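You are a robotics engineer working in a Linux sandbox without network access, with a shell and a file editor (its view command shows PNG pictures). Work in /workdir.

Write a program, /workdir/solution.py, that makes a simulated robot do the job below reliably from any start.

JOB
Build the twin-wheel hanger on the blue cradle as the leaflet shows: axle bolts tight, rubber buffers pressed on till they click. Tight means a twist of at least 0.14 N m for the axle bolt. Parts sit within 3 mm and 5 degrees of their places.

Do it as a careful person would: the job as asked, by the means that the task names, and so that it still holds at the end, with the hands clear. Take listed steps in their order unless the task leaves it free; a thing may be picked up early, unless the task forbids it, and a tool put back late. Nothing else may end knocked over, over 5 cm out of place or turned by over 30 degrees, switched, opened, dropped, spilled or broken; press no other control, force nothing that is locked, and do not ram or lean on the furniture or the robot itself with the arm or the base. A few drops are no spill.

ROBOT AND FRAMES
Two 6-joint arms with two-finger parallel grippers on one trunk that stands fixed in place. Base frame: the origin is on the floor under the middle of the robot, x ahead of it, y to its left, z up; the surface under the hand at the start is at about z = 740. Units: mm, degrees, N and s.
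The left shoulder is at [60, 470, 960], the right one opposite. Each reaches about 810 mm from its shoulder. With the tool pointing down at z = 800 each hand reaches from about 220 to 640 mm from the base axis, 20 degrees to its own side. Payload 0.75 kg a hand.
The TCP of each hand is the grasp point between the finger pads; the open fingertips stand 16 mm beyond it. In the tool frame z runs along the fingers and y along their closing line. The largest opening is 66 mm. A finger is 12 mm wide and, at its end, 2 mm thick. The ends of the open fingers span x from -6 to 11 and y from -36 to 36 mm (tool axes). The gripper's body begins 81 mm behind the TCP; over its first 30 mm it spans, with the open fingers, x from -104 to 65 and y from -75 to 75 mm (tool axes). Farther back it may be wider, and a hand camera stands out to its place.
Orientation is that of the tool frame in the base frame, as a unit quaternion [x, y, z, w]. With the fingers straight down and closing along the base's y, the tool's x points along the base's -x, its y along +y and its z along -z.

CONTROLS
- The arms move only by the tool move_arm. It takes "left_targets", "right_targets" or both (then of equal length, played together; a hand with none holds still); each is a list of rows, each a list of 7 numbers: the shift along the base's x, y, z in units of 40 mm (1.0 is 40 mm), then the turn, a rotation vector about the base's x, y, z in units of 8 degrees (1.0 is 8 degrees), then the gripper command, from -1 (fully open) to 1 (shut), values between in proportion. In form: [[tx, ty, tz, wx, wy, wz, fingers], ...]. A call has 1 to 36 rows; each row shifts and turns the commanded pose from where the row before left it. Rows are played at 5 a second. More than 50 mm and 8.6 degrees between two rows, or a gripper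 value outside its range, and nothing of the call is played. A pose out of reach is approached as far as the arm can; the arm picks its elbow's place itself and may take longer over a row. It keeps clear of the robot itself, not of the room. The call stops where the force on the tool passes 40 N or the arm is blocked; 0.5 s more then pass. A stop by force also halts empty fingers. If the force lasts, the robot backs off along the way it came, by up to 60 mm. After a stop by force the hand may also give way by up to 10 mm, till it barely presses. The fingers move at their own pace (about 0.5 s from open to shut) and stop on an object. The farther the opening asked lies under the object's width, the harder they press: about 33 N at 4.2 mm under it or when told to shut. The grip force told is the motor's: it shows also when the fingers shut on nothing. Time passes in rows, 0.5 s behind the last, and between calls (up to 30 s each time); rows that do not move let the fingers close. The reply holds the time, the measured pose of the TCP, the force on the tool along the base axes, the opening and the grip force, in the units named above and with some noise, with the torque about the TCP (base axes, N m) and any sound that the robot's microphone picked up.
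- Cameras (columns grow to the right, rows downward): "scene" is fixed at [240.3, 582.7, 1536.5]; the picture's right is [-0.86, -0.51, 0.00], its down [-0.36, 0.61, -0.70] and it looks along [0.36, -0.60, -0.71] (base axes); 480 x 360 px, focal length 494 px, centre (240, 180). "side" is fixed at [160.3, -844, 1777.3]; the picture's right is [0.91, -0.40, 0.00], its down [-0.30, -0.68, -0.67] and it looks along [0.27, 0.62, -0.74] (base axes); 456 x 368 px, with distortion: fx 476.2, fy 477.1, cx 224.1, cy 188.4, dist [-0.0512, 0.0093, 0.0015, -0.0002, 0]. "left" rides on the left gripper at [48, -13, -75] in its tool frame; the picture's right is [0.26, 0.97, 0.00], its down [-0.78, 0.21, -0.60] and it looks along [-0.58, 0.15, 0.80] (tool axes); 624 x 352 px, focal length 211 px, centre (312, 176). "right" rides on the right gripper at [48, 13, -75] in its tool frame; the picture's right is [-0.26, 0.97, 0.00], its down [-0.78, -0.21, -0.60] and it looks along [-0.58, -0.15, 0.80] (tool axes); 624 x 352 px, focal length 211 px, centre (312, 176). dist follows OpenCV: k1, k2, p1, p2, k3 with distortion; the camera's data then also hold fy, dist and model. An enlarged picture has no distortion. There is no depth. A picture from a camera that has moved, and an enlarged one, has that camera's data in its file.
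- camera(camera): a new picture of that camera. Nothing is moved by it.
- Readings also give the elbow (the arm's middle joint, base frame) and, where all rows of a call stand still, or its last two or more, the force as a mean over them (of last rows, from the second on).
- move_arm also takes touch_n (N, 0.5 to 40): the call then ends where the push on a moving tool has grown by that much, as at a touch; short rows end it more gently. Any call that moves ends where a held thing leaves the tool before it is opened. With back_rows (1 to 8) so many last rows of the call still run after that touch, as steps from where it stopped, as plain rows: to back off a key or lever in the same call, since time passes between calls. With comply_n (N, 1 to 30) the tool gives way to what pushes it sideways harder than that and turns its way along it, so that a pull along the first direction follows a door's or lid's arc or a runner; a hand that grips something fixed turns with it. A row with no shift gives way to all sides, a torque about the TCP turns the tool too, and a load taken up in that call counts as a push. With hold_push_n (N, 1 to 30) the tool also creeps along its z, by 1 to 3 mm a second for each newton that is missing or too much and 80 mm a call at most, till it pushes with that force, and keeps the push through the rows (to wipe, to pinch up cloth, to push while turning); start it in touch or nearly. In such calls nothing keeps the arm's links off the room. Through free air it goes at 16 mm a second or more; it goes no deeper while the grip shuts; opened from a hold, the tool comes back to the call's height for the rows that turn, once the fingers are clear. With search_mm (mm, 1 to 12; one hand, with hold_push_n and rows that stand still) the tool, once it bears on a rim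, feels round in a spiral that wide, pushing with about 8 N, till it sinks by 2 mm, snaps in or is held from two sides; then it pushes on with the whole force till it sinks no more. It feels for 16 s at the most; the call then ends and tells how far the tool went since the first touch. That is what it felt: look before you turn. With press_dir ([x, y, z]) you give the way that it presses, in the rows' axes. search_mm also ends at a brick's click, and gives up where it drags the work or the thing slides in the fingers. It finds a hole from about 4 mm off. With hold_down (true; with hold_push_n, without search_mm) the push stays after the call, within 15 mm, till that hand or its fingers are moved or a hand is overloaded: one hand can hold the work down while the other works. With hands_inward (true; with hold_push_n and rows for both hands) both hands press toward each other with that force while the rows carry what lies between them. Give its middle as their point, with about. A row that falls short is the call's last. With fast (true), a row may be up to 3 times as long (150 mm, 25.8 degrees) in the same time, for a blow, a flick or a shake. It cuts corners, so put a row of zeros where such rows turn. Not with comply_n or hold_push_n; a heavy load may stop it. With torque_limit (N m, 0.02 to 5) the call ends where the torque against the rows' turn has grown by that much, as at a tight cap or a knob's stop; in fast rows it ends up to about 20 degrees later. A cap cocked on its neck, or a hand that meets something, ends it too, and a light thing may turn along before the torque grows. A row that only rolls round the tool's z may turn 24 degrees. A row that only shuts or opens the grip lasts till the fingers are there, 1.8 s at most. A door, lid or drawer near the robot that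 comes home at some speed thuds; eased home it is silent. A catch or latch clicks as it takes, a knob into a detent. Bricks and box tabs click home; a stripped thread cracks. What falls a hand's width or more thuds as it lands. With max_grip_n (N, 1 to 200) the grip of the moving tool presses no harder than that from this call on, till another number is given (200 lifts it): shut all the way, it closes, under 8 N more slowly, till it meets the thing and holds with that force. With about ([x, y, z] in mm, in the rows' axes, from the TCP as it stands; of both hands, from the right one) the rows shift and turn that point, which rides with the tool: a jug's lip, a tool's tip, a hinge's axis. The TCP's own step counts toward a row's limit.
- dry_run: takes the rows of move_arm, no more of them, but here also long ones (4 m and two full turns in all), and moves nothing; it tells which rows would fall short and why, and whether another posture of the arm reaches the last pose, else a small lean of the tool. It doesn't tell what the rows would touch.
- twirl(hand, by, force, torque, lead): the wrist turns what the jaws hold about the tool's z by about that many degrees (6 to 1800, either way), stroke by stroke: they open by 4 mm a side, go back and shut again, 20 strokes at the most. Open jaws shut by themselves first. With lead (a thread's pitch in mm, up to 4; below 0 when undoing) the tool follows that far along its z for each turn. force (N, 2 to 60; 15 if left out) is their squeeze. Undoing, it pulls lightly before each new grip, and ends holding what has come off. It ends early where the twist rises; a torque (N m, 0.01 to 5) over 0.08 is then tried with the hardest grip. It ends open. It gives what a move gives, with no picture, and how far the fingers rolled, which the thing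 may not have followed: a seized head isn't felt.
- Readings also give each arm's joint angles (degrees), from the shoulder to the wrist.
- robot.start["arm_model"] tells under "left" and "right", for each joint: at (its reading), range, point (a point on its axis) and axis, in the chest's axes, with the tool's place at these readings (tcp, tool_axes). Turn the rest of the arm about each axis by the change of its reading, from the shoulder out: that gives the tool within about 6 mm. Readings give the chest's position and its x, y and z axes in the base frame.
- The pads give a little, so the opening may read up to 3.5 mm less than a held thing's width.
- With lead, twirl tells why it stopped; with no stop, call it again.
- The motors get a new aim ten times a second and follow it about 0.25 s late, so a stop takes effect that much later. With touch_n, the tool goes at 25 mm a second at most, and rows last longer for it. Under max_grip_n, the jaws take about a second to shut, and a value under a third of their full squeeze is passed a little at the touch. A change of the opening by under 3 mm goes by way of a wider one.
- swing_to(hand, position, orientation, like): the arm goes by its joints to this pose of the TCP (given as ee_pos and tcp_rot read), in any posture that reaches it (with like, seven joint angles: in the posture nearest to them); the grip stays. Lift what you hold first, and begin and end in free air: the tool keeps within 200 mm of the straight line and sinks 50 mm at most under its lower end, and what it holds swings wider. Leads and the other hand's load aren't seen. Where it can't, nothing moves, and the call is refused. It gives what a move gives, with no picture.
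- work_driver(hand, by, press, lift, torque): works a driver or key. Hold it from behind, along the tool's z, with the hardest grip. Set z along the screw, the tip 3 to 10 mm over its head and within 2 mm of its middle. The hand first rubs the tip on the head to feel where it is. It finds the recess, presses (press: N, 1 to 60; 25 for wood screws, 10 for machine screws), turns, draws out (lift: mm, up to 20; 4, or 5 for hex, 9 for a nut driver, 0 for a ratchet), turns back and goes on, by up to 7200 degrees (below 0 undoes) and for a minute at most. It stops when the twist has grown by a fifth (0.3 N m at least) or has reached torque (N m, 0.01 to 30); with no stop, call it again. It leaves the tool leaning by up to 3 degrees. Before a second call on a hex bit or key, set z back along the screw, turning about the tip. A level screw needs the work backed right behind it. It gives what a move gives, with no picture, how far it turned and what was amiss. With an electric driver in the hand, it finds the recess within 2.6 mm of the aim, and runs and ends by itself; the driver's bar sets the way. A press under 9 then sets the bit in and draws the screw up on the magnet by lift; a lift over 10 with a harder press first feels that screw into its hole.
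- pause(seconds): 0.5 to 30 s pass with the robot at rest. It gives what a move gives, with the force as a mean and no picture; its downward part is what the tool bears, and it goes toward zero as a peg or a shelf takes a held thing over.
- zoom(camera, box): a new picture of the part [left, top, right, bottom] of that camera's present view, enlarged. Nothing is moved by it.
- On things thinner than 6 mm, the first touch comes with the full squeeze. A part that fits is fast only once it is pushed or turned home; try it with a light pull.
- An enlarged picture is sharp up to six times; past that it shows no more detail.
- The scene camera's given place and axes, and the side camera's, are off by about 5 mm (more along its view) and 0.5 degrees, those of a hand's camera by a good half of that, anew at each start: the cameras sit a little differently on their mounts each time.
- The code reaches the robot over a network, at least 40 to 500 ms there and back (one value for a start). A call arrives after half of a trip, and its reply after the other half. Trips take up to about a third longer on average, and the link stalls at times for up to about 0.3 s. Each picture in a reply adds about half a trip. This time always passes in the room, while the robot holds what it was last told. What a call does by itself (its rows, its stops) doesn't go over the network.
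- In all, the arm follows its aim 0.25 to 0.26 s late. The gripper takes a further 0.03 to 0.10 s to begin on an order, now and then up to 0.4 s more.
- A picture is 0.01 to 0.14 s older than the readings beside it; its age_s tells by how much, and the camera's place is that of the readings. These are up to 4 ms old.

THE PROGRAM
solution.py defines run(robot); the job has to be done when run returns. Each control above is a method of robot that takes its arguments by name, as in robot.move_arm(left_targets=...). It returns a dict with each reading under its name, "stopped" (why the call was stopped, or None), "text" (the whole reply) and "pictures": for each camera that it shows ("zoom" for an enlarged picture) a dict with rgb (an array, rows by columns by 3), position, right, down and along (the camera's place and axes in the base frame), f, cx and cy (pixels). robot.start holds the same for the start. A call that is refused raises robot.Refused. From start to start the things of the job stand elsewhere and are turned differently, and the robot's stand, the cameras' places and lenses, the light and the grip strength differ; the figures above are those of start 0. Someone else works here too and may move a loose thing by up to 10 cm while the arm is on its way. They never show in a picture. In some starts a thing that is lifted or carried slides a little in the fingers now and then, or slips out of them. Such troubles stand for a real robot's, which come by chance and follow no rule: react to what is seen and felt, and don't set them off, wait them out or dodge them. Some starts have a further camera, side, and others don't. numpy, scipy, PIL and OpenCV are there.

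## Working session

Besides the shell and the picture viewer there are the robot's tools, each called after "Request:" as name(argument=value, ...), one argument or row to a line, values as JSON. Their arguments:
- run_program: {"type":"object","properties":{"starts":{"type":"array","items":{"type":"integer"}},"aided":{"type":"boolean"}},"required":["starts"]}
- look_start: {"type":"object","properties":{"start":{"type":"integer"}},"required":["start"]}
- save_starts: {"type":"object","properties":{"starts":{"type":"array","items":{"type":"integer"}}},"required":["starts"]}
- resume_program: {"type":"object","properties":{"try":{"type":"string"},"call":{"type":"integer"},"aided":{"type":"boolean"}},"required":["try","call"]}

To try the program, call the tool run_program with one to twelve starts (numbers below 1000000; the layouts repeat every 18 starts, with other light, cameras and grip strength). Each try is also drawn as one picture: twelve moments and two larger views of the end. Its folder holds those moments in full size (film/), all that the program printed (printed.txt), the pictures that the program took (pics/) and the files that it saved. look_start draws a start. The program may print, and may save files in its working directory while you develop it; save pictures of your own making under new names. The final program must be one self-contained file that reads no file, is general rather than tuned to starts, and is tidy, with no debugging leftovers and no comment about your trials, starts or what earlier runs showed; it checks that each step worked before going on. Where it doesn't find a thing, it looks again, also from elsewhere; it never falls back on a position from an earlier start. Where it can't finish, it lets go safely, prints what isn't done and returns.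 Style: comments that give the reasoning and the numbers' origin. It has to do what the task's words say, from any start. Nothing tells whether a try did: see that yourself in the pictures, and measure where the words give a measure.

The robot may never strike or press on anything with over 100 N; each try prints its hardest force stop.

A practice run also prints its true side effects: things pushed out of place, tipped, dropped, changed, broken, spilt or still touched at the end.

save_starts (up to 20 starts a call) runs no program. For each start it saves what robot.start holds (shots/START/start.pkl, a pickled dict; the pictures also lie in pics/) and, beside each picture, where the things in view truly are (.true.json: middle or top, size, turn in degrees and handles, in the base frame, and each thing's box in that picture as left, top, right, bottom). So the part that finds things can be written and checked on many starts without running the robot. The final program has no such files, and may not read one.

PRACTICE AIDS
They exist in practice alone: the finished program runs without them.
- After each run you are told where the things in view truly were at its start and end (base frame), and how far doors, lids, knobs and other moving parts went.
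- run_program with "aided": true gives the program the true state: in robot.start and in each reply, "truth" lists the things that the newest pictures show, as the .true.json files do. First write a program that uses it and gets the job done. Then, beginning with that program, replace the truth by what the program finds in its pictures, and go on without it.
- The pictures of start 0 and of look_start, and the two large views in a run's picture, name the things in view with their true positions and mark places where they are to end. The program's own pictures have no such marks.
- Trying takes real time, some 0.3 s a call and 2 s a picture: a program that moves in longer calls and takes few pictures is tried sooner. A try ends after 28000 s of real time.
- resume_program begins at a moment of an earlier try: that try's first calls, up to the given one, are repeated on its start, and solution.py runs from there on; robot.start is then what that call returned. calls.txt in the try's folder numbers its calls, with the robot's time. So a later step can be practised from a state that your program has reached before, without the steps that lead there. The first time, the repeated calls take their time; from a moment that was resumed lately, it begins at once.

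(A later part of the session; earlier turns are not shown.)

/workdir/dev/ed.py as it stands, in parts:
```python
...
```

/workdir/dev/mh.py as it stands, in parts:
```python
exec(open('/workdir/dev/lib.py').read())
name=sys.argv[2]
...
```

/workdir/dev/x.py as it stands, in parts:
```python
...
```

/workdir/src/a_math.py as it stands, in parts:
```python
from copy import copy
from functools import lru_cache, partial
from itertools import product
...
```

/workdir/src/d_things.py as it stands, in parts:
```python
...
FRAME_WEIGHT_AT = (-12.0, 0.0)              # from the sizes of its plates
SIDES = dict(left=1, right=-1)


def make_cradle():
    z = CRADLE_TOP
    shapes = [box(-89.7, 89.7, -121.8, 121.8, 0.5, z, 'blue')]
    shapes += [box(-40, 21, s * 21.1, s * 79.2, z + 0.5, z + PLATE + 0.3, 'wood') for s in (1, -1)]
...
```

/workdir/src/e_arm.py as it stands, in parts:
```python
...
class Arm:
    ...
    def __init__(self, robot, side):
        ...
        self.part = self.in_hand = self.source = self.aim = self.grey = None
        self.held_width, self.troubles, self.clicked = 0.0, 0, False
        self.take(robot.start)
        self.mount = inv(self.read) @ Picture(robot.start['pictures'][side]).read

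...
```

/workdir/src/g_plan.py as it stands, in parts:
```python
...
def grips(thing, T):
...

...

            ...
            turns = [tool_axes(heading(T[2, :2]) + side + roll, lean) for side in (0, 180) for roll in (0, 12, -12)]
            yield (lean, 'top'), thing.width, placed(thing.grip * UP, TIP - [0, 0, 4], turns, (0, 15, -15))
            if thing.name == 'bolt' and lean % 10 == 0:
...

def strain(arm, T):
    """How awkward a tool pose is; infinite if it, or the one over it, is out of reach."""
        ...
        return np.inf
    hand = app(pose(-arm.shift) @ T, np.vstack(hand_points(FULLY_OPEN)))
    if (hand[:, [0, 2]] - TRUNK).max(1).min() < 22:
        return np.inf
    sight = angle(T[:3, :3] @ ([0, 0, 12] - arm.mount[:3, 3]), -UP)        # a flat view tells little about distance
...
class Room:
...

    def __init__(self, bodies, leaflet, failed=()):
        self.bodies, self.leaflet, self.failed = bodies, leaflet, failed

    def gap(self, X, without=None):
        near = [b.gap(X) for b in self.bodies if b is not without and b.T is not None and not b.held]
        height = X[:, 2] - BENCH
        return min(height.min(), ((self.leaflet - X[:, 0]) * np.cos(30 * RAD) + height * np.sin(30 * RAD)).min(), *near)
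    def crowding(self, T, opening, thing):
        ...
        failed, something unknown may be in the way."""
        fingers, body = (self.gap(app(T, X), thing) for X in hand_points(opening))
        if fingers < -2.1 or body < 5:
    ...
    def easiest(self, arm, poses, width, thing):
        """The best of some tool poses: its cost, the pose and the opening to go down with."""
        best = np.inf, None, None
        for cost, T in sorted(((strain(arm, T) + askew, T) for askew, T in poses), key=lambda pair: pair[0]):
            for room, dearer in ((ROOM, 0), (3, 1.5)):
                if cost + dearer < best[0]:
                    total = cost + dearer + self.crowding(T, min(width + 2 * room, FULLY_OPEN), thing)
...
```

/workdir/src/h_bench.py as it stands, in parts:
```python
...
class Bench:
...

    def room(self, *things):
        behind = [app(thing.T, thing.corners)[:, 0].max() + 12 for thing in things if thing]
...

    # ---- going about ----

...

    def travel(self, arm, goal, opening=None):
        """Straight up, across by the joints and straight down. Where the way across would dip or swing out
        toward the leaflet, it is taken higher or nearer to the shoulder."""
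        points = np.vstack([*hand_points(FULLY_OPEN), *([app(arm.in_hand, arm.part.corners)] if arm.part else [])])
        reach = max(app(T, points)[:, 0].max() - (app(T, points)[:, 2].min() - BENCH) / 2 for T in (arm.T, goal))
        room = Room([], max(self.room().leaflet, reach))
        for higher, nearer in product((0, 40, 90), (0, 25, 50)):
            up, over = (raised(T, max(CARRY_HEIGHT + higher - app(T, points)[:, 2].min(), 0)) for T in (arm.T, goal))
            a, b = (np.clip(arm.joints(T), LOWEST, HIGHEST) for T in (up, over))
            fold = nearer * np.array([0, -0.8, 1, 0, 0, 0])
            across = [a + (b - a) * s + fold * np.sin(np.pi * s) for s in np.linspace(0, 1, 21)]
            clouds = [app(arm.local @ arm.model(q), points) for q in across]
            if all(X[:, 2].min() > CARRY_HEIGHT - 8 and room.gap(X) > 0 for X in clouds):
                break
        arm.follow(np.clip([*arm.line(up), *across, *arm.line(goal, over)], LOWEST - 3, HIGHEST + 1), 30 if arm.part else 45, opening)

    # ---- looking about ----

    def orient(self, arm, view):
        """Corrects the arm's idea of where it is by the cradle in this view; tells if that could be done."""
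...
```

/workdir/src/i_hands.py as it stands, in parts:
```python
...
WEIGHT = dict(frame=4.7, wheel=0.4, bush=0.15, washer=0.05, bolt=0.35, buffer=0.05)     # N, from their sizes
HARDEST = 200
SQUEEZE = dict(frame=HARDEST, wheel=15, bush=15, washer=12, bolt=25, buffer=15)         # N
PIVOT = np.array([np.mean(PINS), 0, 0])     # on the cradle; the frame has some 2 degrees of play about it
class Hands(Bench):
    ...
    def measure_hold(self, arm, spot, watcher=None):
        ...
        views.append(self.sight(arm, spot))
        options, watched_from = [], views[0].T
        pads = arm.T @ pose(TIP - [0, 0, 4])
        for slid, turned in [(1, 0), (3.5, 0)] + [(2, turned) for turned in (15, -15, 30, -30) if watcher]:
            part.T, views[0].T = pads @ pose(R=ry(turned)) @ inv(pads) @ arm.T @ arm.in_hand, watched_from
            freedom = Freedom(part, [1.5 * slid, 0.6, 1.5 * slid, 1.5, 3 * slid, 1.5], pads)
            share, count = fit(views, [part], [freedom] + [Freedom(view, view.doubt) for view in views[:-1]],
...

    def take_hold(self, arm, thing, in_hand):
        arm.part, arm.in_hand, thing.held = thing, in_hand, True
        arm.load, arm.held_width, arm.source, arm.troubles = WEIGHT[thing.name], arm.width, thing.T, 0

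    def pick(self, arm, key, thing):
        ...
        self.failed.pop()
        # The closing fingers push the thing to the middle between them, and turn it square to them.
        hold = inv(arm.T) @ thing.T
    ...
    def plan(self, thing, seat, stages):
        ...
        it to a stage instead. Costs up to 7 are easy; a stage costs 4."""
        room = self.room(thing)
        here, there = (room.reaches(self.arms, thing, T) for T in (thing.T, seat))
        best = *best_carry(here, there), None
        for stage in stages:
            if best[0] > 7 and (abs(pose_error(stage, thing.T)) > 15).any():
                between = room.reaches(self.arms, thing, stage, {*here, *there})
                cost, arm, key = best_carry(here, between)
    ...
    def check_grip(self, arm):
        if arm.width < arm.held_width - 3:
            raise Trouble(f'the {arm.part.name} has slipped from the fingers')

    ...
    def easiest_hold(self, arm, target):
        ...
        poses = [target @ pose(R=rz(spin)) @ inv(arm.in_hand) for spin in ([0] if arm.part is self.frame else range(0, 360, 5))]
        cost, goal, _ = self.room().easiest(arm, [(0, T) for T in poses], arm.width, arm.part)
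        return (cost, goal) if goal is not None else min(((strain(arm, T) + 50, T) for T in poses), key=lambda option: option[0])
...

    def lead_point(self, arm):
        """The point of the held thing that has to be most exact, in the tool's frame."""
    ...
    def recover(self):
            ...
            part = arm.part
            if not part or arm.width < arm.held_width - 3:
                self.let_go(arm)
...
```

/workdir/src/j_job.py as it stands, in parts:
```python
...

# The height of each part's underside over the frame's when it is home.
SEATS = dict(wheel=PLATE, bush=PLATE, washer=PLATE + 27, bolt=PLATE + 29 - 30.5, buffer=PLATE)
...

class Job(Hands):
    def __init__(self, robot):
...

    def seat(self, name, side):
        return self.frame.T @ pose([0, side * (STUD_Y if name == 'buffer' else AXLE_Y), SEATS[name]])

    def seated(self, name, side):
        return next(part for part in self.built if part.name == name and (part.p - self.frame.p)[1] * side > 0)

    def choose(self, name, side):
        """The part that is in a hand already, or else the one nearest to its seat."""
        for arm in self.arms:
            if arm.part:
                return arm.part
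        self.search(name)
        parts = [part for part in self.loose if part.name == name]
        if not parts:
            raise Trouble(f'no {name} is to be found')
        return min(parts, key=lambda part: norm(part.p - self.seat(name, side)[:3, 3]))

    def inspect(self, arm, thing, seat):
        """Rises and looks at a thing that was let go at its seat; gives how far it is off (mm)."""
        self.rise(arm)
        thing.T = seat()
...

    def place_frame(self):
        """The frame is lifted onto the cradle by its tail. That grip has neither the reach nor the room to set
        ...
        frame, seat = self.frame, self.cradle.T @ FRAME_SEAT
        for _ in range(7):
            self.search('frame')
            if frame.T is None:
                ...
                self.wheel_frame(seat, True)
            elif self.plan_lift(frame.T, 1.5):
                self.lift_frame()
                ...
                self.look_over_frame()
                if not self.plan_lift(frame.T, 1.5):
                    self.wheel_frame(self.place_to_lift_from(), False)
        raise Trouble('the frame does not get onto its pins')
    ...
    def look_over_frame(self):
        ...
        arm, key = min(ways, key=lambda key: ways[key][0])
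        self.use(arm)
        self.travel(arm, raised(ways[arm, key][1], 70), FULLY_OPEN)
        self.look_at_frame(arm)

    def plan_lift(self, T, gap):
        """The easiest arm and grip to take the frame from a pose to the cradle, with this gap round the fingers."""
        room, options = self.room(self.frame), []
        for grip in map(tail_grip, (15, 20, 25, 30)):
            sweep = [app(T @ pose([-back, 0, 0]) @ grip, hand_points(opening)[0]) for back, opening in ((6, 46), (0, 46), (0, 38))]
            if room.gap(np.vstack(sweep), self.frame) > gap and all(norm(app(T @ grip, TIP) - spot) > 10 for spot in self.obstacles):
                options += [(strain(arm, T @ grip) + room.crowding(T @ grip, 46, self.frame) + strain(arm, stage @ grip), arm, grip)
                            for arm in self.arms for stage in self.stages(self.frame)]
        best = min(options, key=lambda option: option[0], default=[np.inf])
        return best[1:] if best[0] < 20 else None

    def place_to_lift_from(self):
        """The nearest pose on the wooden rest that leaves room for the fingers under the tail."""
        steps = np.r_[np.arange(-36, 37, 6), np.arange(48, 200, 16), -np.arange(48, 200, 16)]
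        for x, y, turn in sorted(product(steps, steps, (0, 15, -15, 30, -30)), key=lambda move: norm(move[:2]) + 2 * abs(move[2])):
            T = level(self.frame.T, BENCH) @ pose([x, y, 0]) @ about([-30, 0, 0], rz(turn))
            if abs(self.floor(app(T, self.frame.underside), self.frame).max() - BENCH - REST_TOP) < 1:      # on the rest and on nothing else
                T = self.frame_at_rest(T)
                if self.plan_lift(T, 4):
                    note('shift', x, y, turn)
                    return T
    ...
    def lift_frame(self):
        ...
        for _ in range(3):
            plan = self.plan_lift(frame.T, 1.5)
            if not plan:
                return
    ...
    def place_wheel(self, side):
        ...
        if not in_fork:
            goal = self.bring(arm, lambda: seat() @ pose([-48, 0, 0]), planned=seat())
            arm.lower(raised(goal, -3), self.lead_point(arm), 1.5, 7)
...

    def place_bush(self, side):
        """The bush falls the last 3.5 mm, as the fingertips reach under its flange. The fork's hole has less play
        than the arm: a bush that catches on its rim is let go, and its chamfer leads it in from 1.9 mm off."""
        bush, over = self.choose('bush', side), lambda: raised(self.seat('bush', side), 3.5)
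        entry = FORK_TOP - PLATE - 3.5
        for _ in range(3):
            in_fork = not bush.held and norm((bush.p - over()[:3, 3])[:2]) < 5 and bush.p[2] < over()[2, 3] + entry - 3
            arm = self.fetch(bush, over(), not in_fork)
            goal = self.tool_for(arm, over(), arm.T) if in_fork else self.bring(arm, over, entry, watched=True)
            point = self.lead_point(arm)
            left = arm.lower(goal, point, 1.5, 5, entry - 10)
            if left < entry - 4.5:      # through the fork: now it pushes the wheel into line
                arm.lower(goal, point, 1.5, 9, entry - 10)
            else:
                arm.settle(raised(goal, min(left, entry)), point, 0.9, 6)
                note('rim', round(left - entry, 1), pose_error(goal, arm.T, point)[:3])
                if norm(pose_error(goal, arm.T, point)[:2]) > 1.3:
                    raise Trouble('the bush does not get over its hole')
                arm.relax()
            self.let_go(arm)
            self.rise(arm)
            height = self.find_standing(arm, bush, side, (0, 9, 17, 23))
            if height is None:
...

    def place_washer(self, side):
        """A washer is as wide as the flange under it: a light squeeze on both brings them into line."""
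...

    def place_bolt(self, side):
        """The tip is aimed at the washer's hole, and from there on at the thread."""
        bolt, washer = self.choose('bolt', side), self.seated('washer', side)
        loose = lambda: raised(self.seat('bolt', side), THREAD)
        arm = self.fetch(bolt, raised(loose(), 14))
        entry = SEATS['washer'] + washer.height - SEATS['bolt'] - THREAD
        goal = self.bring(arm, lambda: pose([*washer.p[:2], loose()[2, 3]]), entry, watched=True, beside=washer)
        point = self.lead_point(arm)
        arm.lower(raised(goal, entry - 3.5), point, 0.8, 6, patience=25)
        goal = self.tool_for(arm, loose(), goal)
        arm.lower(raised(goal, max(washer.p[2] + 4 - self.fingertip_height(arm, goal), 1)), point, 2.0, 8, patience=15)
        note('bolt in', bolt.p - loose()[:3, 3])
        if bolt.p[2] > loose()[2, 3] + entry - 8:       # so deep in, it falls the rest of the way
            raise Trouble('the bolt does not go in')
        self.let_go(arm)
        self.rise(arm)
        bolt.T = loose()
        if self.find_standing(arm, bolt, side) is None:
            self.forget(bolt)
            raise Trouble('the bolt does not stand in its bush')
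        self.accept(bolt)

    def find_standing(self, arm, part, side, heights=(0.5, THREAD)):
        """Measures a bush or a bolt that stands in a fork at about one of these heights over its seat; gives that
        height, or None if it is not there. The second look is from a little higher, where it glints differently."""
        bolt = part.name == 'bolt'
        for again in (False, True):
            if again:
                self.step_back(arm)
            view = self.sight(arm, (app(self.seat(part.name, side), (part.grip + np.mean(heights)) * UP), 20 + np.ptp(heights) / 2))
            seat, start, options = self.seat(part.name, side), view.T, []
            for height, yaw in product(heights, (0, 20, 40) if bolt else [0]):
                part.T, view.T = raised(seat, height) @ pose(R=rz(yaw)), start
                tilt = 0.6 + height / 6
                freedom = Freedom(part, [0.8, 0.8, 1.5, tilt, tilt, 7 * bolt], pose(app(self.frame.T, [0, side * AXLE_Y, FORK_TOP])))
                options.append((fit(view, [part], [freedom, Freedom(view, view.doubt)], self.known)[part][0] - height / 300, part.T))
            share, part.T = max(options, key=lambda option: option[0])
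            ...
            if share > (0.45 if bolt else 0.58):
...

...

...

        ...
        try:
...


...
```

View /workdir/dev/m.png

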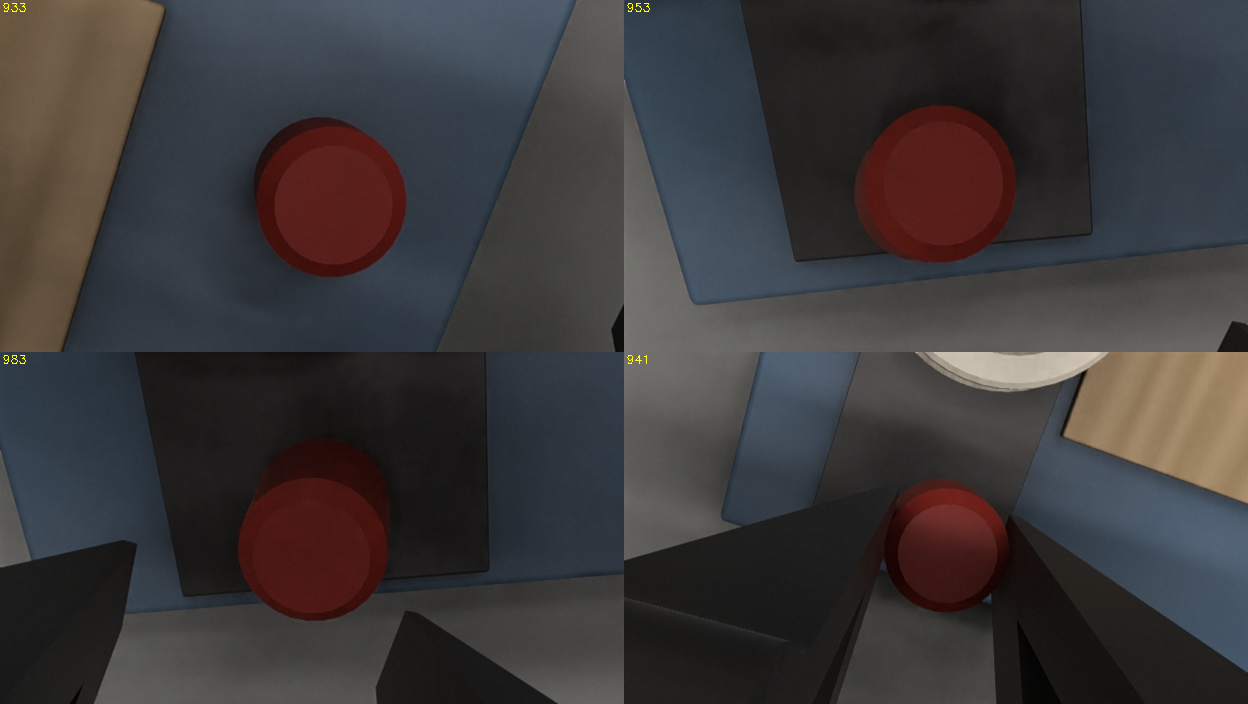

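```bash
cd /workdir && rm -rf /tmp/src_bak_0640 && cp -r src /tmp/src_bak_0640 && cat > /tmp/e1.py <<'E'
exec(open('/workdir/dev/ed.py').read())
# ---- arm ----
sub('e_arm.py',"        self.held_width, self.troubles, self.clicked = 0.0, 0, False\n","        self.troubles, self.clicked = 0, False\n")
# ---- plan ----
sub('g_plan.py',"yield (lean, 'top'), thing.width, placed(thing.grip * UP, TIP - [0, 0, 4], turns, (0, 15, -15))",
 "yield (lean, 'top'), thing.width, placed(thing.grip * UP, TIP - [0, 0, 6], turns, (0, 15, -15))")
between('g_plan.py',"    def __init__(self, bodies, leaflet, failed=()):","    def gap(self, X, without=None):",
'''    def __init__(self, bodies, leaflet, failed=()):
        self.bodies, self.leaflet, self.failed = bodies, leaflet, failed
        self.sweep = np.zeros((1, 3))       # the shifts through which the hand comes to its pose
        self.favourite = None               # the pose that the hand hovers over already

''')
sub('g_plan.py',"fingers, body = (self.gap(app(T, X), thing) for X in hand_points(opening))",
 "fingers, body = (self.gap(np.vstack(app(T, X) + self.sweep[:, None]), thing) for X in hand_points(opening))",
 "        best = np.inf, None, None\n",
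 "        best = np.inf, None, None\n        if self.favourite is not None:\n            poses = [(askew + 0.6 * (abs(pose_error(T, self.favourite)) > 10).any(), T) for askew, T in poses]\n")
sub('g_plan.py',"    if (hand[:, [0, 2]] - TRUNK).max(1).min() < 22:\n","    if trunk_gap(arm, hand) < 22:\n",
 "    hand = app(pose(-arm.shift) @ T, np.vstack(hand_points(FULLY_OPEN)))\n    if trunk_gap(arm, hand) < 22:\n",
 "    if trunk_gap(arm, app(T, np.vstack(hand_points(FULLY_OPEN)))) < 22:\n",
 "def strain(arm, T):","def trunk_gap(arm, X):\n    return ((X - arm.shift)[:, [0, 2]] - TRUNK).max(1).min()\n\n\ndef strain(arm, T):")
# ---- bench ----
between('h_bench.py',"    def travel(self, arm, goal, opening=None):","    # ---- looking about ----",
'''    def travel(self, arm, goal, opening=None):
        """Straight up, across by the joints and straight down. Where the way across would dip, or swing toward
        the leaflet or the robot's trunk, it is taken higher, or nearer to the shoulder or farther from it."""
        points = np.vstack([*hand_points(FULLY_OPEN), *([app(arm.in_hand, arm.part.corners)] if arm.part else [])])
        reach = max(app(T, points)[:, 0].max() - (app(T, points)[:, 2].min() - BENCH) / 2 for T in (arm.T, goal))
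        room, ways = Room([], max(self.room().leaflet, reach)), []
        for higher, nearer in product((0, 40, 90), (0, 25, 50, -20)):
            up, over = (raised(T, max(CARRY_HEIGHT + higher - app(T, points)[:, 2].min(), 0)) for T in (arm.T, goal))
            a, b = (np.clip(arm.joints(T), LOWEST, HIGHEST) for T in (up, over))
            fold = nearer * np.array([0, -0.8, 1, 0, 0, 0])
            across = [a + (b - a) * s + fold * np.sin(np.pi * s) for s in np.linspace(0, 1, 21)]
            X = np.vstack([app(arm.local @ arm.model(q), points) for q in across])
            ways.append((min(X[:, 2].min() - CARRY_HEIGHT + 8, room.gap(X), trunk_gap(arm, X) - 15), up, across, over))
            if ways[-1][0] > 0:
                break
        _, up, across, over = max(ways, key=lambda way: way[0])
        arm.follow(np.clip([*arm.line(up), *across, *arm.line(goal, over)], LOWEST - 3, HIGHEST + 1), 30 if arm.part else 45, opening)

''')
between('h_bench.py',"    def room(self, *things):","    # ---- going about ----",
'''    def seat(self, name, side):
        return self.frame.T @ pose([0, side * (STUD_Y if name == 'buffer' else AXLE_Y), SEATS[name]])

    def seated(self, name, side):
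        return next((part for part in self.built if part.name == name and (part.p - self.frame.p)[1] * side > 0), None)

    def room(self, thing=None, at=None):
        """The room for handling a thing. To a pose under a fork, a wheel comes sideways."""
        behind = [app(thing.T, thing.corners)[:, 0].max() + 12] if thing else []
        room = Room(self.known, max([(self.cradle.p[0] if self.cradle.T is not None else 550) + 95, *behind]), self.failed)
        if at is not None and thing.name == 'wheel' and any(norm((at - self.seat('wheel', side))[:3, 3]) < 5 for side in SIDES.values()):
            room.sweep = np.outer(np.linspace(0, -SLIDE, 7), self.frame.T[:3, 0])
        return room

''')
sub('d_things.py',"SIDES = dict(left=1, right=-1)\n",'''SIDES = dict(left=1, right=-1)
# The height of each part's underside over the frame's when it is home.
SEATS = dict(wheel=PLATE, bush=PLATE, washer=PLATE + 27, bolt=PLATE + 29 - 30.5, buffer=PLATE)
THREAD, PITCH = 3.5, 1.2                    # a loose bolt stands this high over its seat, and is tight after three turns
SLIDE = 48.0                                # so far from its axle, a wheel is clear of the fork
''')
# ---- hands ----
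sub('i_hands.py',"SQUEEZE = dict(frame=HARDEST, wheel=15, bush=15, washer=12, bolt=25, buffer=15)         # N",
 "SQUEEZE = dict(frame=HARDEST, wheel=15, bush=25, washer=12, bolt=25, buffer=15)         # N",
 "        options, watched_from = [], views[0].T\n",
 """        options, watched_from = [], views[0].T
        if part.name == 'bolt' and abs(arm.in_hand[1, 2]) < 0.5:      # the opening tells if flats or corners face the fingers
            arm.in_hand = arm.in_hand @ pose(R=rz(heading(arm.in_hand[1, :2]) - 90 * (arm.width > 19.6)))
""",
 "Freedom(part, [1.5 * slid, 0.6, 1.5 * slid, 1.5, 3 * slid, 1.5], pads)","Freedom(part, [1.5 * slid, 0.6, 1.5 * slid, 1.5 * slid, 3 * slid, 1.5 * slid], pads)",
 "arm.load, arm.held_width, arm.source, arm.troubles = WEIGHT[thing.name], arm.width, thing.T, 0","arm.load, arm.source, arm.troubles = WEIGHT[thing.name], thing.T, 0",
 "        if arm.width < arm.held_width - 3:\n            raise","        if arm.width < EMPTY:\n            raise",
 "if not part or arm.width < arm.held_width - 3:","if not part or arm.width < EMPTY:",
 "HARDEST = 200\n","HARDEST, EMPTY = 200, 3.0       # the squeeze that lifts the limit, and the opening under which nothing is held\n",
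 "        room = self.room(thing)\n        here, there = (room.reaches(self.arms, thing, T) for T in (thing.T, seat))\n",
 "        here, there = (self.room(thing, T).reaches(self.arms, thing, T) for T in (thing.T, seat))\n",
 "between = room.reaches(","between = self.room(thing).reaches(",
 "cost, goal, _ = self.room().easiest(arm, [(0, T) for T in poses], arm.width, arm.part)","cost, goal, _ = self.room(arm.part, target).easiest(arm, [(0, T) for T in poses], arm.width, arm.part)")
between('i_hands.py',"        self.use(arm)\n        over = None\n        for _ in range(3):\n            way = self.room(thing)","        # The closing fingers push",
'''        self.use(arm)
        over = None
        for _ in range(3):
            room = self.room(thing)
            room.favourite = over
            way = room.reaches([arm], thing, thing.T, [(arm, key)]).get((arm, key))
            if not way:
                raise Trouble(f'the {thing.name} is out of reach')
            _, goal, opening, width = way
            if over is not None and (abs(pose_error(goal, over)) < 10).all():
                break
            over = goal
            with self.risking(goal):
                self.travel(arm, raised(goal, HOVER), FULLY_OPEN)
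            self.locate(arm, thing)
        with self.risking(goal):
            short = self.descend(arm, goal, opening)
            note('short', round(short, 1))
            if short > 5:
                raise Trouble(f'the fingers do not get down round the {thing.name}')
            arm.set_fingers(0, max_grip_n=SQUEEZE[thing.name])
            if not width - 5.5 < arm.width < width + 2:
                raise Trouble(f'the grip on the {thing.name} failed')
''')
sub('i_hands.py',"    def take_hold(self, arm, thing, in_hand):",'''    @contextmanager
    def risking(self, tool):
        """If what is done within goes wrong, this tool pose is shunned from then on."""
        self.failed.append(tool)
        yield
        self.failed.pop()

    def take_hold(self, arm, thing, in_hand):''',
"    def lead_point(self, arm):",'''    def insert(self, arm, entry, *stages):
        """Takes the tip of the held part into a hole; each stage is a tool pose to aim at and a depth under the entry.

        The arm jitters by more than the hole's play, so the tip may land on the rim. To feel about there for
        long would turn the part in the fingers: it is lifted and aimed anew instead."""
        point, width = self.lead_point(arm), arm.width
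        for again in (False, True):
            if again:
                self.rise(arm, 6)
                arm.settle(raised(stages[0][0], entry + 3), point)
            for goal, depth in stages:
                left = arm.lower(raised(goal, entry - depth), point, 1.0, 6, patience=5)
            note('peck', arm.part.name, round(left, 1), pose_error(goal, arm.T, point)[:2], round(arm.width - width, 1))
            self.check_grip(arm)
            if abs(arm.width - width) > 0.7:
                raise Trouble(f'the {arm.part.name} has moved in the fingers')
            if left < 1.5 and norm(pose_error(goal, arm.T, point)[:2]) < 3.5:
                return
        raise Trouble(f'the {arm.part.name} does not go into its hole')

    def lead_point(self, arm):''')
sub('a_math.py',"from copy import copy\n","from contextlib import contextmanager\nfrom copy import copy\n")
# ---- job ----
between('j_job.py',"# The height of each part's underside","class Job(Hands):","")
between('j_job.py',"    def seat(self, name, side):","    def inspect(self",
'''    def choose(self, name, side):
        """The part that is in a hand already, or else the one nearest to its seat."""
        for arm in self.arms:
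            if arm.part and arm.part.name == name:
                return arm.part
            if arm.part:
                self.put_away(arm)
        self.search(name)
        parts = [part for part in self.loose if part.name == name]
        if not parts:
            raise Trouble(f'no {name} is to be found')
        return min(parts, key=lambda part: norm(part.p - self.seat(name, side)[:3, 3]))

''')
sub('j_job.py',"    def place_frame(self):",'''    @contextmanager
    def relying_on(self, part, arm):
        """If a grip fails for the second time at what is done within, this part may have been pushed from its place."""
        try:
            yield
        except Trouble:
            if arm.troubles or arm.width < EMPTY:
                self.built.remove(part)
                self.loose.append(part)
            raise

    def place_frame(self):''',
"        for _ in range(7):\n            self.search('frame')","        for _ in range(10):\n            self.search('frame')",
"            elif self.plan_lift(frame.T, 1.5):","            elif self.plan_lift(frame.T, 2):",
"                if not self.plan_lift(frame.T, 1.5):\n","                if not self.plan_lift(frame.T, 2):\n",
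"            plan = self.plan_lift(frame.T, 1.5)\n","            plan = self.plan_lift(frame.T, 2) or self.plan_lift(frame.T, 0.5)\n",
"""        for x, y, turn in sorted(product(steps, steps, (0, 15, -15, 30, -30)), key=lambda move: norm(move[:2]) + 2 * abs(move[2])):""",
"""        moves = product(steps, steps, (0, 15, -15, 30, -30), (6.5, 4))
        for x, y, turn, gap in sorted(moves, key=lambda move: norm(move[:2]) + 2 * abs(move[2]) - 8 * move[3]):""",
"if self.plan_lift(T, 4):\n                    note('shift', x, y, turn)","if self.plan_lift(T, gap):\n                    note('shift', x, y, turn, gap)",
"lambda: seat() @ pose([-48, 0, 0])","lambda: seat() @ pose([-SLIDE, 0, 0])",
"< 43\n","< SLIDE - 5\n")
between('j_job.py',"    def place_bush(self, side):","    def place_washer(self, side):",
'''    def place_bush(self, side):
        """The bush falls the last 3.5 mm, as the fingertips reach under its flange."""
        if not self.seated('wheel', side):
            self.place_wheel(side)
        bush, seat = self.choose('bush', side), lambda: self.seat('bush', side)
        if bush.held or norm(bush.p - seat()[:3, 3]) > 3:
            entry = FORK_TOP - PLATE - 3.5
            arm = self.fetch(bush, raised(seat(), 3.5))
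            goal = self.bring(arm, lambda: raised(seat(), 3.5), entry, watched=True)
            self.insert(arm, entry, (goal, 5.5))
            with self.relying_on(self.seated('wheel', side), arm):      # its tip pushes the wheel into line
                left = arm.lower(goal, self.lead_point(arm), 1.5, 9, entry - 10)
                note('bush left', round(left, 1))
                if left > entry - 10:
                    raise Trouble('the bush does not go into the wheel')
            self.let_go(arm)
            if norm(self.inspect(arm, bush, seat)) > 3:
                raise Trouble('the bush is not home')
        bush.T = level(bush.T, seat()[2, 3])
        self.accept(bush)

''')
between('j_job.py',"    def place_bolt(self, side):","    def plan_strokes(self, bolt):",
'''    def place_bolt(self, side):
        """The tip is aimed at the washer's hole, and from there on at the thread."""
        loose = lambda: raised(self.seat('bolt', side), THREAD)
        if 'bolt' in self.missing() and self.lost_at is not None and norm((self.lost_at - loose()[:3, 3])[:2]) < 15:
            bolt = Part('bolt')     # it may have fallen into its hole
            bolt.T = loose()
            if self.find_standing(self.go_to_bolt(bolt)[0], bolt, side) is not None:
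                self.built += [*filter(lambda part: norm(part.p - self.seat('washer', side)[:3, 3]) < 5, self.loose), bolt]
                self.loose = [part for part in self.loose if part not in self.built]
                return
        if not self.seated('washer', side):
            self.place_washer(side)
        bolt, washer = self.choose('bolt', side), self.seated('washer', side)
        arm = self.fetch(bolt, raised(loose(), 14))
        entry = SEATS['washer'] + washer.height - SEATS['bolt'] - THREAD
        goal = self.bring(arm, lambda: pose([*washer.p[:2], loose()[2, 3]]), entry, watched=True, beside=washer)
        on_axle = self.tool_for(arm, loose(), goal)
        with self.relying_on(washer, arm):
            self.insert(arm, entry, (goal, 3.5), (on_axle, 9))
        arm.lower(raised(on_axle, max(washer.p[2] + 4 - self.fingertip_height(arm, on_axle), 1)), self.lead_point(arm), 2.0, 8, patience=5)
        note('bolt in', bolt.p - loose()[:3, 3])
        self.let_go(arm)
        self.rise(arm)
        bolt.T = loose()
        if self.find_standing(arm, bolt, side) is None:
            self.forget(bolt)
            raise Trouble('the bolt is not seen standing in its bush')
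        self.accept(bolt)

    def find_standing(self, arm, bolt, side):
        """Measures a bolt that stands in its bush; gives its height over its seat, or None if it is not there.
        The second look is from a little higher, where it glints differently."""
        was = bolt.T
        for again in (False, True):
            if again:
                self.step_back(arm)
            view = self.sight(arm, (app(self.seat('bolt', side), (bolt.grip + 2) * UP), 22))
            seat, start, options = self.seat('bolt', side), view.T, []
            for height, yaw in product((0.5, THREAD), (0, 20, 40)):
                bolt.T, view.T = raised(seat, height) @ pose(R=rz(yaw)), start
                tilt = 0.6 + height / 6
                freedom = Freedom(bolt, [0.8, 0.8, 1.5, tilt, tilt, 7], pose(app(self.frame.T, [0, side * AXLE_Y, FORK_TOP])))
                options.append((fit(view, [bolt], [freedom, Freedom(view, view.doubt)], self.known)[bolt][0] - height / 300, bolt.T))
            share, bolt.T = max(options, key=lambda option: option[0])
            note('stands', round(share, 2), bolt.p - seat[:3, 3])
            if share > 0.45:
                return bolt.p[2] - seat[2, 3]
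        bolt.T = was

''')
between('j_job.py',"    def plan_strokes(self, bolt):","    def tighten(self, side):",
'''    def go_to_bolt(self, bolt):
        """Takes a hand over a bolt that stands; gives the arm, the lean and the first azimuth with which a stroke
        of 60 degrees round it is easiest."""
        room, options = self.room(), []
        for arm, lean, first in product(self.arms, range(10, 55, 5), range(-90, 150, 10)):
            poses = [head_grip(bolt, lean, first - turn) for turn in (0, 30, 60)]
            cost = sum(strain(arm, T) for T in poses)
            if cost < np.inf:
                options.append((cost + sum(room.crowding(T, 34, bolt) for T in poses), arm, lean, first))
        cost, arm, lean, first = min(options, key=lambda option: option[0], default=[np.inf] * 4)
        if cost == np.inf:
            raise Trouble('the bolt is out of reach')
        note('turn', arm.side[0], lean, first, round(cost, 1))
        self.use(arm)
        self.travel(arm, raised(head_grip(bolt, lean, first - 30), HOVER), FULLY_OPEN)
        return arm, lean, first

''')
sub('j_job.py',"        cost, arm, lean, first = self.plan_strokes(bolt)\n","        arm, lean, first = self.go_to_bolt(bolt)\n",
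"""        note('turn', arm.side[0], lean, first, round(cost, 1))
        self.use(arm)
        self.travel(arm, raised(tool(first - 30), HOVER), FULLY_OPEN)
        height""","        height")
between('j_job.py',"    def place_buffer(self, side):","def run(robot):",
'''    def place_buffer(self, side):
        """Only the click tells that a buffer is home: without it, it stands just 1 mm higher. It takes some 7 N."""
        buffer, seat = self.choose('buffer', side), lambda: self.seat('buffer', side)
        entry, clicked = STUD_TOP - PLATE, lambda: any(arm.clicked for arm in self.arms)
        on_stud = not buffer.held and norm(buffer.p - seat()[:3, 3]) < entry
        if not on_stud:
            for arm in self.arms:
                arm.clicked = False
        if not clicked():
            upright = on_stud and angle(buffer.T[:3, 2], UP) < 8      # one that sits cocked is lifted off first
            arm = self.fetch(buffer, seat(), not on_stud)
            if not upright:
                goal = self.bring(arm, seat, entry, watched=True)
                if arm.lower(raised(goal, entry - 5), self.lead_point(arm), 1.0, 10, 2, 35) > 2.5:
                    raise Trouble('the buffer does not go onto its stud')
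            try:
                arm.set_fingers(0, max_grip_n=25)
                for push in (4, 6, 9, 12, 16, 20):
                    down = np.clip(buffer.p[2] - seat()[2, 3], 0, 3.5) + 0.5
                    arm.follow(arm.line(raised(arm.T, -down)), 2, push=push)
                    if clicked():
                        break
                note('buffer', arm.clicked, push, buffer.p - seat()[:3, 3])
                arm.relax()
                # The bolts have turned the frame to the end of its play; the buffer is a handle to set it straight.
                straighten = about(app(self.cradle.T, PIVOT), rz(-heading(self.frame.T[:, 0])))
                arm.settle(straighten @ arm.T, TIP, 1.0, 6)
                for thing in self.built:
                    thing.T = straighten @ thing.T
            finally:        # pulled up, it would take the frame along
                self.let_go(arm)
            if norm(self.inspect(arm, buffer, seat)) > 3 or not clicked():
                raise Trouble('the buffer has not clicked home')
            note('yaw', heading(self.frame.T[:, 0]))
        self.accept(buffer)


''')
sub('j_job.py',"while left and tries < 7:","while left and tries < 10:")
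E
python3 /tmp/e1.py && python3 dev/build.py dbg.py x.py && grep -n "held_width" src/*.py dev/dbg.py
```

```text
dev/dbg.py:40:    for a,d in zip(J.arms,S['arms']): a.__dict__.update(dict(clicked=False,held_width=0,**{}),**d)
```

```bash
cd /workdir && cat > /tmp/e2.py <<'E'
exec(open('/workdir/dev/ed.py').read())
sub('j_job.py',"""                self.built += [*filter(lambda part: norm(part.p - self.seat('washer', side)[:3, 3]) < 5, self.loose), bolt]
                self.loose = [part for part in self.loose if part not in self.built]
                return
""","""                return self.built.append(bolt)
""","if arm.troubles or arm.width < EMPTY:","if arm.troubles:")
E
python3 /tmp/e2.py; cat > /tmp/w.py <<'E'
exec(open('/workdir/dev/lib.py').read())
def face(v,part,scene):
    X=app(part.T,np.vstack([circle(part.height*UP,r,2)[0] for r in (6.5,8,9.5)])); pic=v.pictures[-1]; uv=v.project(X,pic); eye=v.camera(pic)[:3,3]
    d=cast([part]+scene,eye,unit(X-eye))[0]; ok=pic.shows(uv)&(d>norm(X-eye,axis=1)-1)
    if ok.sum()<3: return None
    t=pic.sample(pic.tones,uv[None])[0][ok]-v.grey
    return ok.sum(),np.median(t,axis=0)
for run in sorted(glob.glob('/workdir/runs/029_*')):
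    L=loadlog(run); seen=set(); out=[]
    for e in L:
        if e['kind']!='fit' or tuple(e['calls']) in seen: continue
        b=e['bodies'][0]
        if b['name']=='bush' and e['by']=='find_standing' and e['res'][0][0]>.7 and b['T'][2,3]<765:
            seen.add(tuple(e['calls'])); v=viewof(run,e); bush=mkbody(b); S=[mkbody(d) for d in e['scene']]
            w=Part('washer'); w.T=pose([*app(bush.T,27*UP)[:2],787]); bush.T=level(bush.T,760)
            r=fit(v,[w],[Freedom(w,[2.5,2.5,.5,.5,.5,0])],S+[bush])[w]
            out.append(f"NO {r[0]:.2f} {face(v,w,S)[1].round(2)}")
        if b['name']=='washer' and (e['by']=='bring' or e['by']=='locate' and b['T'][2,3]>780):
            seen.add(tuple(e['calls'])); v=viewof(run,e); w=mkbody(b); S=[mkbody(d) for d in e['scene']]; f=face(v,w,S)
            out.append(f"{e['by'][:3]} {e['res'][0][0]:.2f} {f and (int(f[0]),f[1].round(2))}".replace('array',''))
    print(run[-3:],' | '.join(out))
E
python3 /tmp/w.py
```

```text
111 NO 0.85 [ 0.14  0.99 -0.7 ] | NO 0.80 [-0.29  1.51 -0.8 ] | loc 1.00 (74, ([ 0.48, -0.14,  0.02], dtype=float32)) | loc 0.97 (74, ([ 0.17, -0.02,  0.04], dtype=float32)) | bri 0.75 (74, ([-0.32,  0.04,  0.02], dtype=float32)) | bri 0.75 (52, ([ 0.4 , -0.05,  0.04], dtype=float32)) | bri 0.70 (74, ([-0.22,  0.02,  0.02], dtype=float32)) | bri 0.70 (45, ([ 0.02, -0.02,  0.04], dtype=float32))
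123 NO 0.74 [ 0.06  1.51 -0.85] | NO 0.84 [ 0.38  0.65 -0.56] | loc 1.00 (74, ([ 0.08, -0.01,  0.04], dtype=float32)) | loc 0.95 (74, ([ 0.52, -0.04,  0.06], dtype=float32)) | bri 0.52 (74, ([-0.39,  0.04,  0.02], dtype=float32)) | bri 0.52 (41, ([ 0.39, -0.03,  0.04], dtype=float32)) | bri 0.72 (74, ([-0.19,  0.04,  0.02], dtype=float32)) | bri 0.72 (57, ([ 0.14, -0.02,  0.04], dtype=float32))
181 
182 NO 0.79 [ 0.3   0.68 -0.6 ] | NO 0.54 [-0.78  1.54 -0.81] | NO 0.71 [ 0.47  0.34 -0.41] | NO 0.87 [ 0.3   0.73 -0.69] | NO 0.92 [ 0.13  1.12 -0.72] | loc 1.00 (74, ([ 0.49, -0.17,  0.07], dtype=float32)) | loc 0.99 (74, ([ 0.52, -0.11,  0.05], dtype=float32)) | bri 0.69 (74, ([-0.33,  0.02,  0.02], dtype=float32)) | bri 0.69 (47, ([-0.04, -0.01,  0.03], dtype=float32)) | bri 0.66 (74, ([-0.17,  0.05,  0.01], dtype=float32)) | bri 0.66 (35, ([-0.04, -0.02,  0.03], dtype=float32))
184 
185 NO 0.86 [ 0.19  1.44 -0.83] | NO 0.77 [ 0.42  0.95 -0.68] | loc 1.00 (74, ([ 0.33, -0.02,  0.04], dtype=float32)) | loc 1.00 (74, ([ 0.65, -0.03,  0.04], dtype=float32)) | bri 0.55 (74, ([-0.27,  0.05,  0.01], dtype=float32)) | bri 0.55 (42, ([ 0.43, -0.02,  0.04], dtype=float32)) | bri 0.72 (74, ([-0.2 ,  0.03,  0.02], dtype=float32)) | bri 0.72 (52, ([ 0.25, -0.01,  0.04], dtype=float32))
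189 
190 NO 0.77 [ 0.23  1.44 -0.84] | NO 0.86 [ 0.49  0.83 -0.65] | loc 1.00 (74, ([ 0.57, -0.03,  0.04], dtype=float32)) | loc 0.24 (74, ([ 0.52,  0.7 , -0.6 ], dtype=float32)) | loc 0.95 (74, ([ 0.56, -0.04,  0.04], dtype=float32)) | loc 0.99 (74, ([ 0.56, -0.05,  0.04], dtype=float32)) | bri 0.69 (74, ([-0.2 ,  0.05,  0.01], dtype=float32)) | bri 0.69 (61, ([-0.2 ,  0.02,  0.02], dtype=float32)) | bri 0.56 (74, ([-0.25,  0.03,  0.02], dtype=float32)) | bri 0.56 (8, ([-0.38,  0.01,  0.03], dtype=float32))
191 NO 0.84 [ 0.19  1.09 -0.71] | NO 0.86 [ 0.27  0.94 -0.8 ] | NO 0.88 [ 0.29  0.89 -0.82] | loc 1.00 (74, ([ 0.4 , -0.06,  0.04], dtype=float32)) | loc 0.86 (74, ([ 0.36, -0.03,  0.04], dtype=float32)) | loc 0.94 (74, ([ 0.47, -0.06,  0.04], dtype=float32)) | loc 0.93 (74, ([ 0.43, -0.07,  0.04], dtype=float32)) | bri 0.70 (74, ([-0.2 ,  0.05,  0.02], dtype=float32)) | bri 0.70 (42, ([ 0.16, -0.02,  0.04], dtype=float32)) | bri 0.74 (74, ([-0.2 ,  0.02,  0.03], dtype=float32)) | bri 0.74 (49, ([ 0.21, -0.02,  0.04], dtype=float32))
193 
196 NO 0.83 [ 0.44  0.57 -0.54] | NO 0.82 [ 0.5   0.4  -0.43] | NO 0.81 [ 0.48  0.43 -0.45] | NO 0.89 [ 0.5   0.4  -0.42] | NO 0.80 [ 0.32  1.3  -0.87] | NO 0.83 [ 0.06  1.49 -0.84] | loc 0.95 (74, ([ 0.57, -0.04,  0.04], dtype=float32)) | loc 0.96 (74, ([ 0.63, -0.04,  0.03], dtype=float32)) | loc 1.00 (74, ([ 0.59, -0.03,  0.04], dtype=float32)) | loc 0.99 (74, ([ 0.42, -0.03,  0.04], dtype=float32)) | bri 0.75 (74, ([-0.02,  0.04,  0.02], dtype=float32)) | bri 0.75 (59, ([ 0.15, -0.02,  0.04], dtype=float32))
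197 
```

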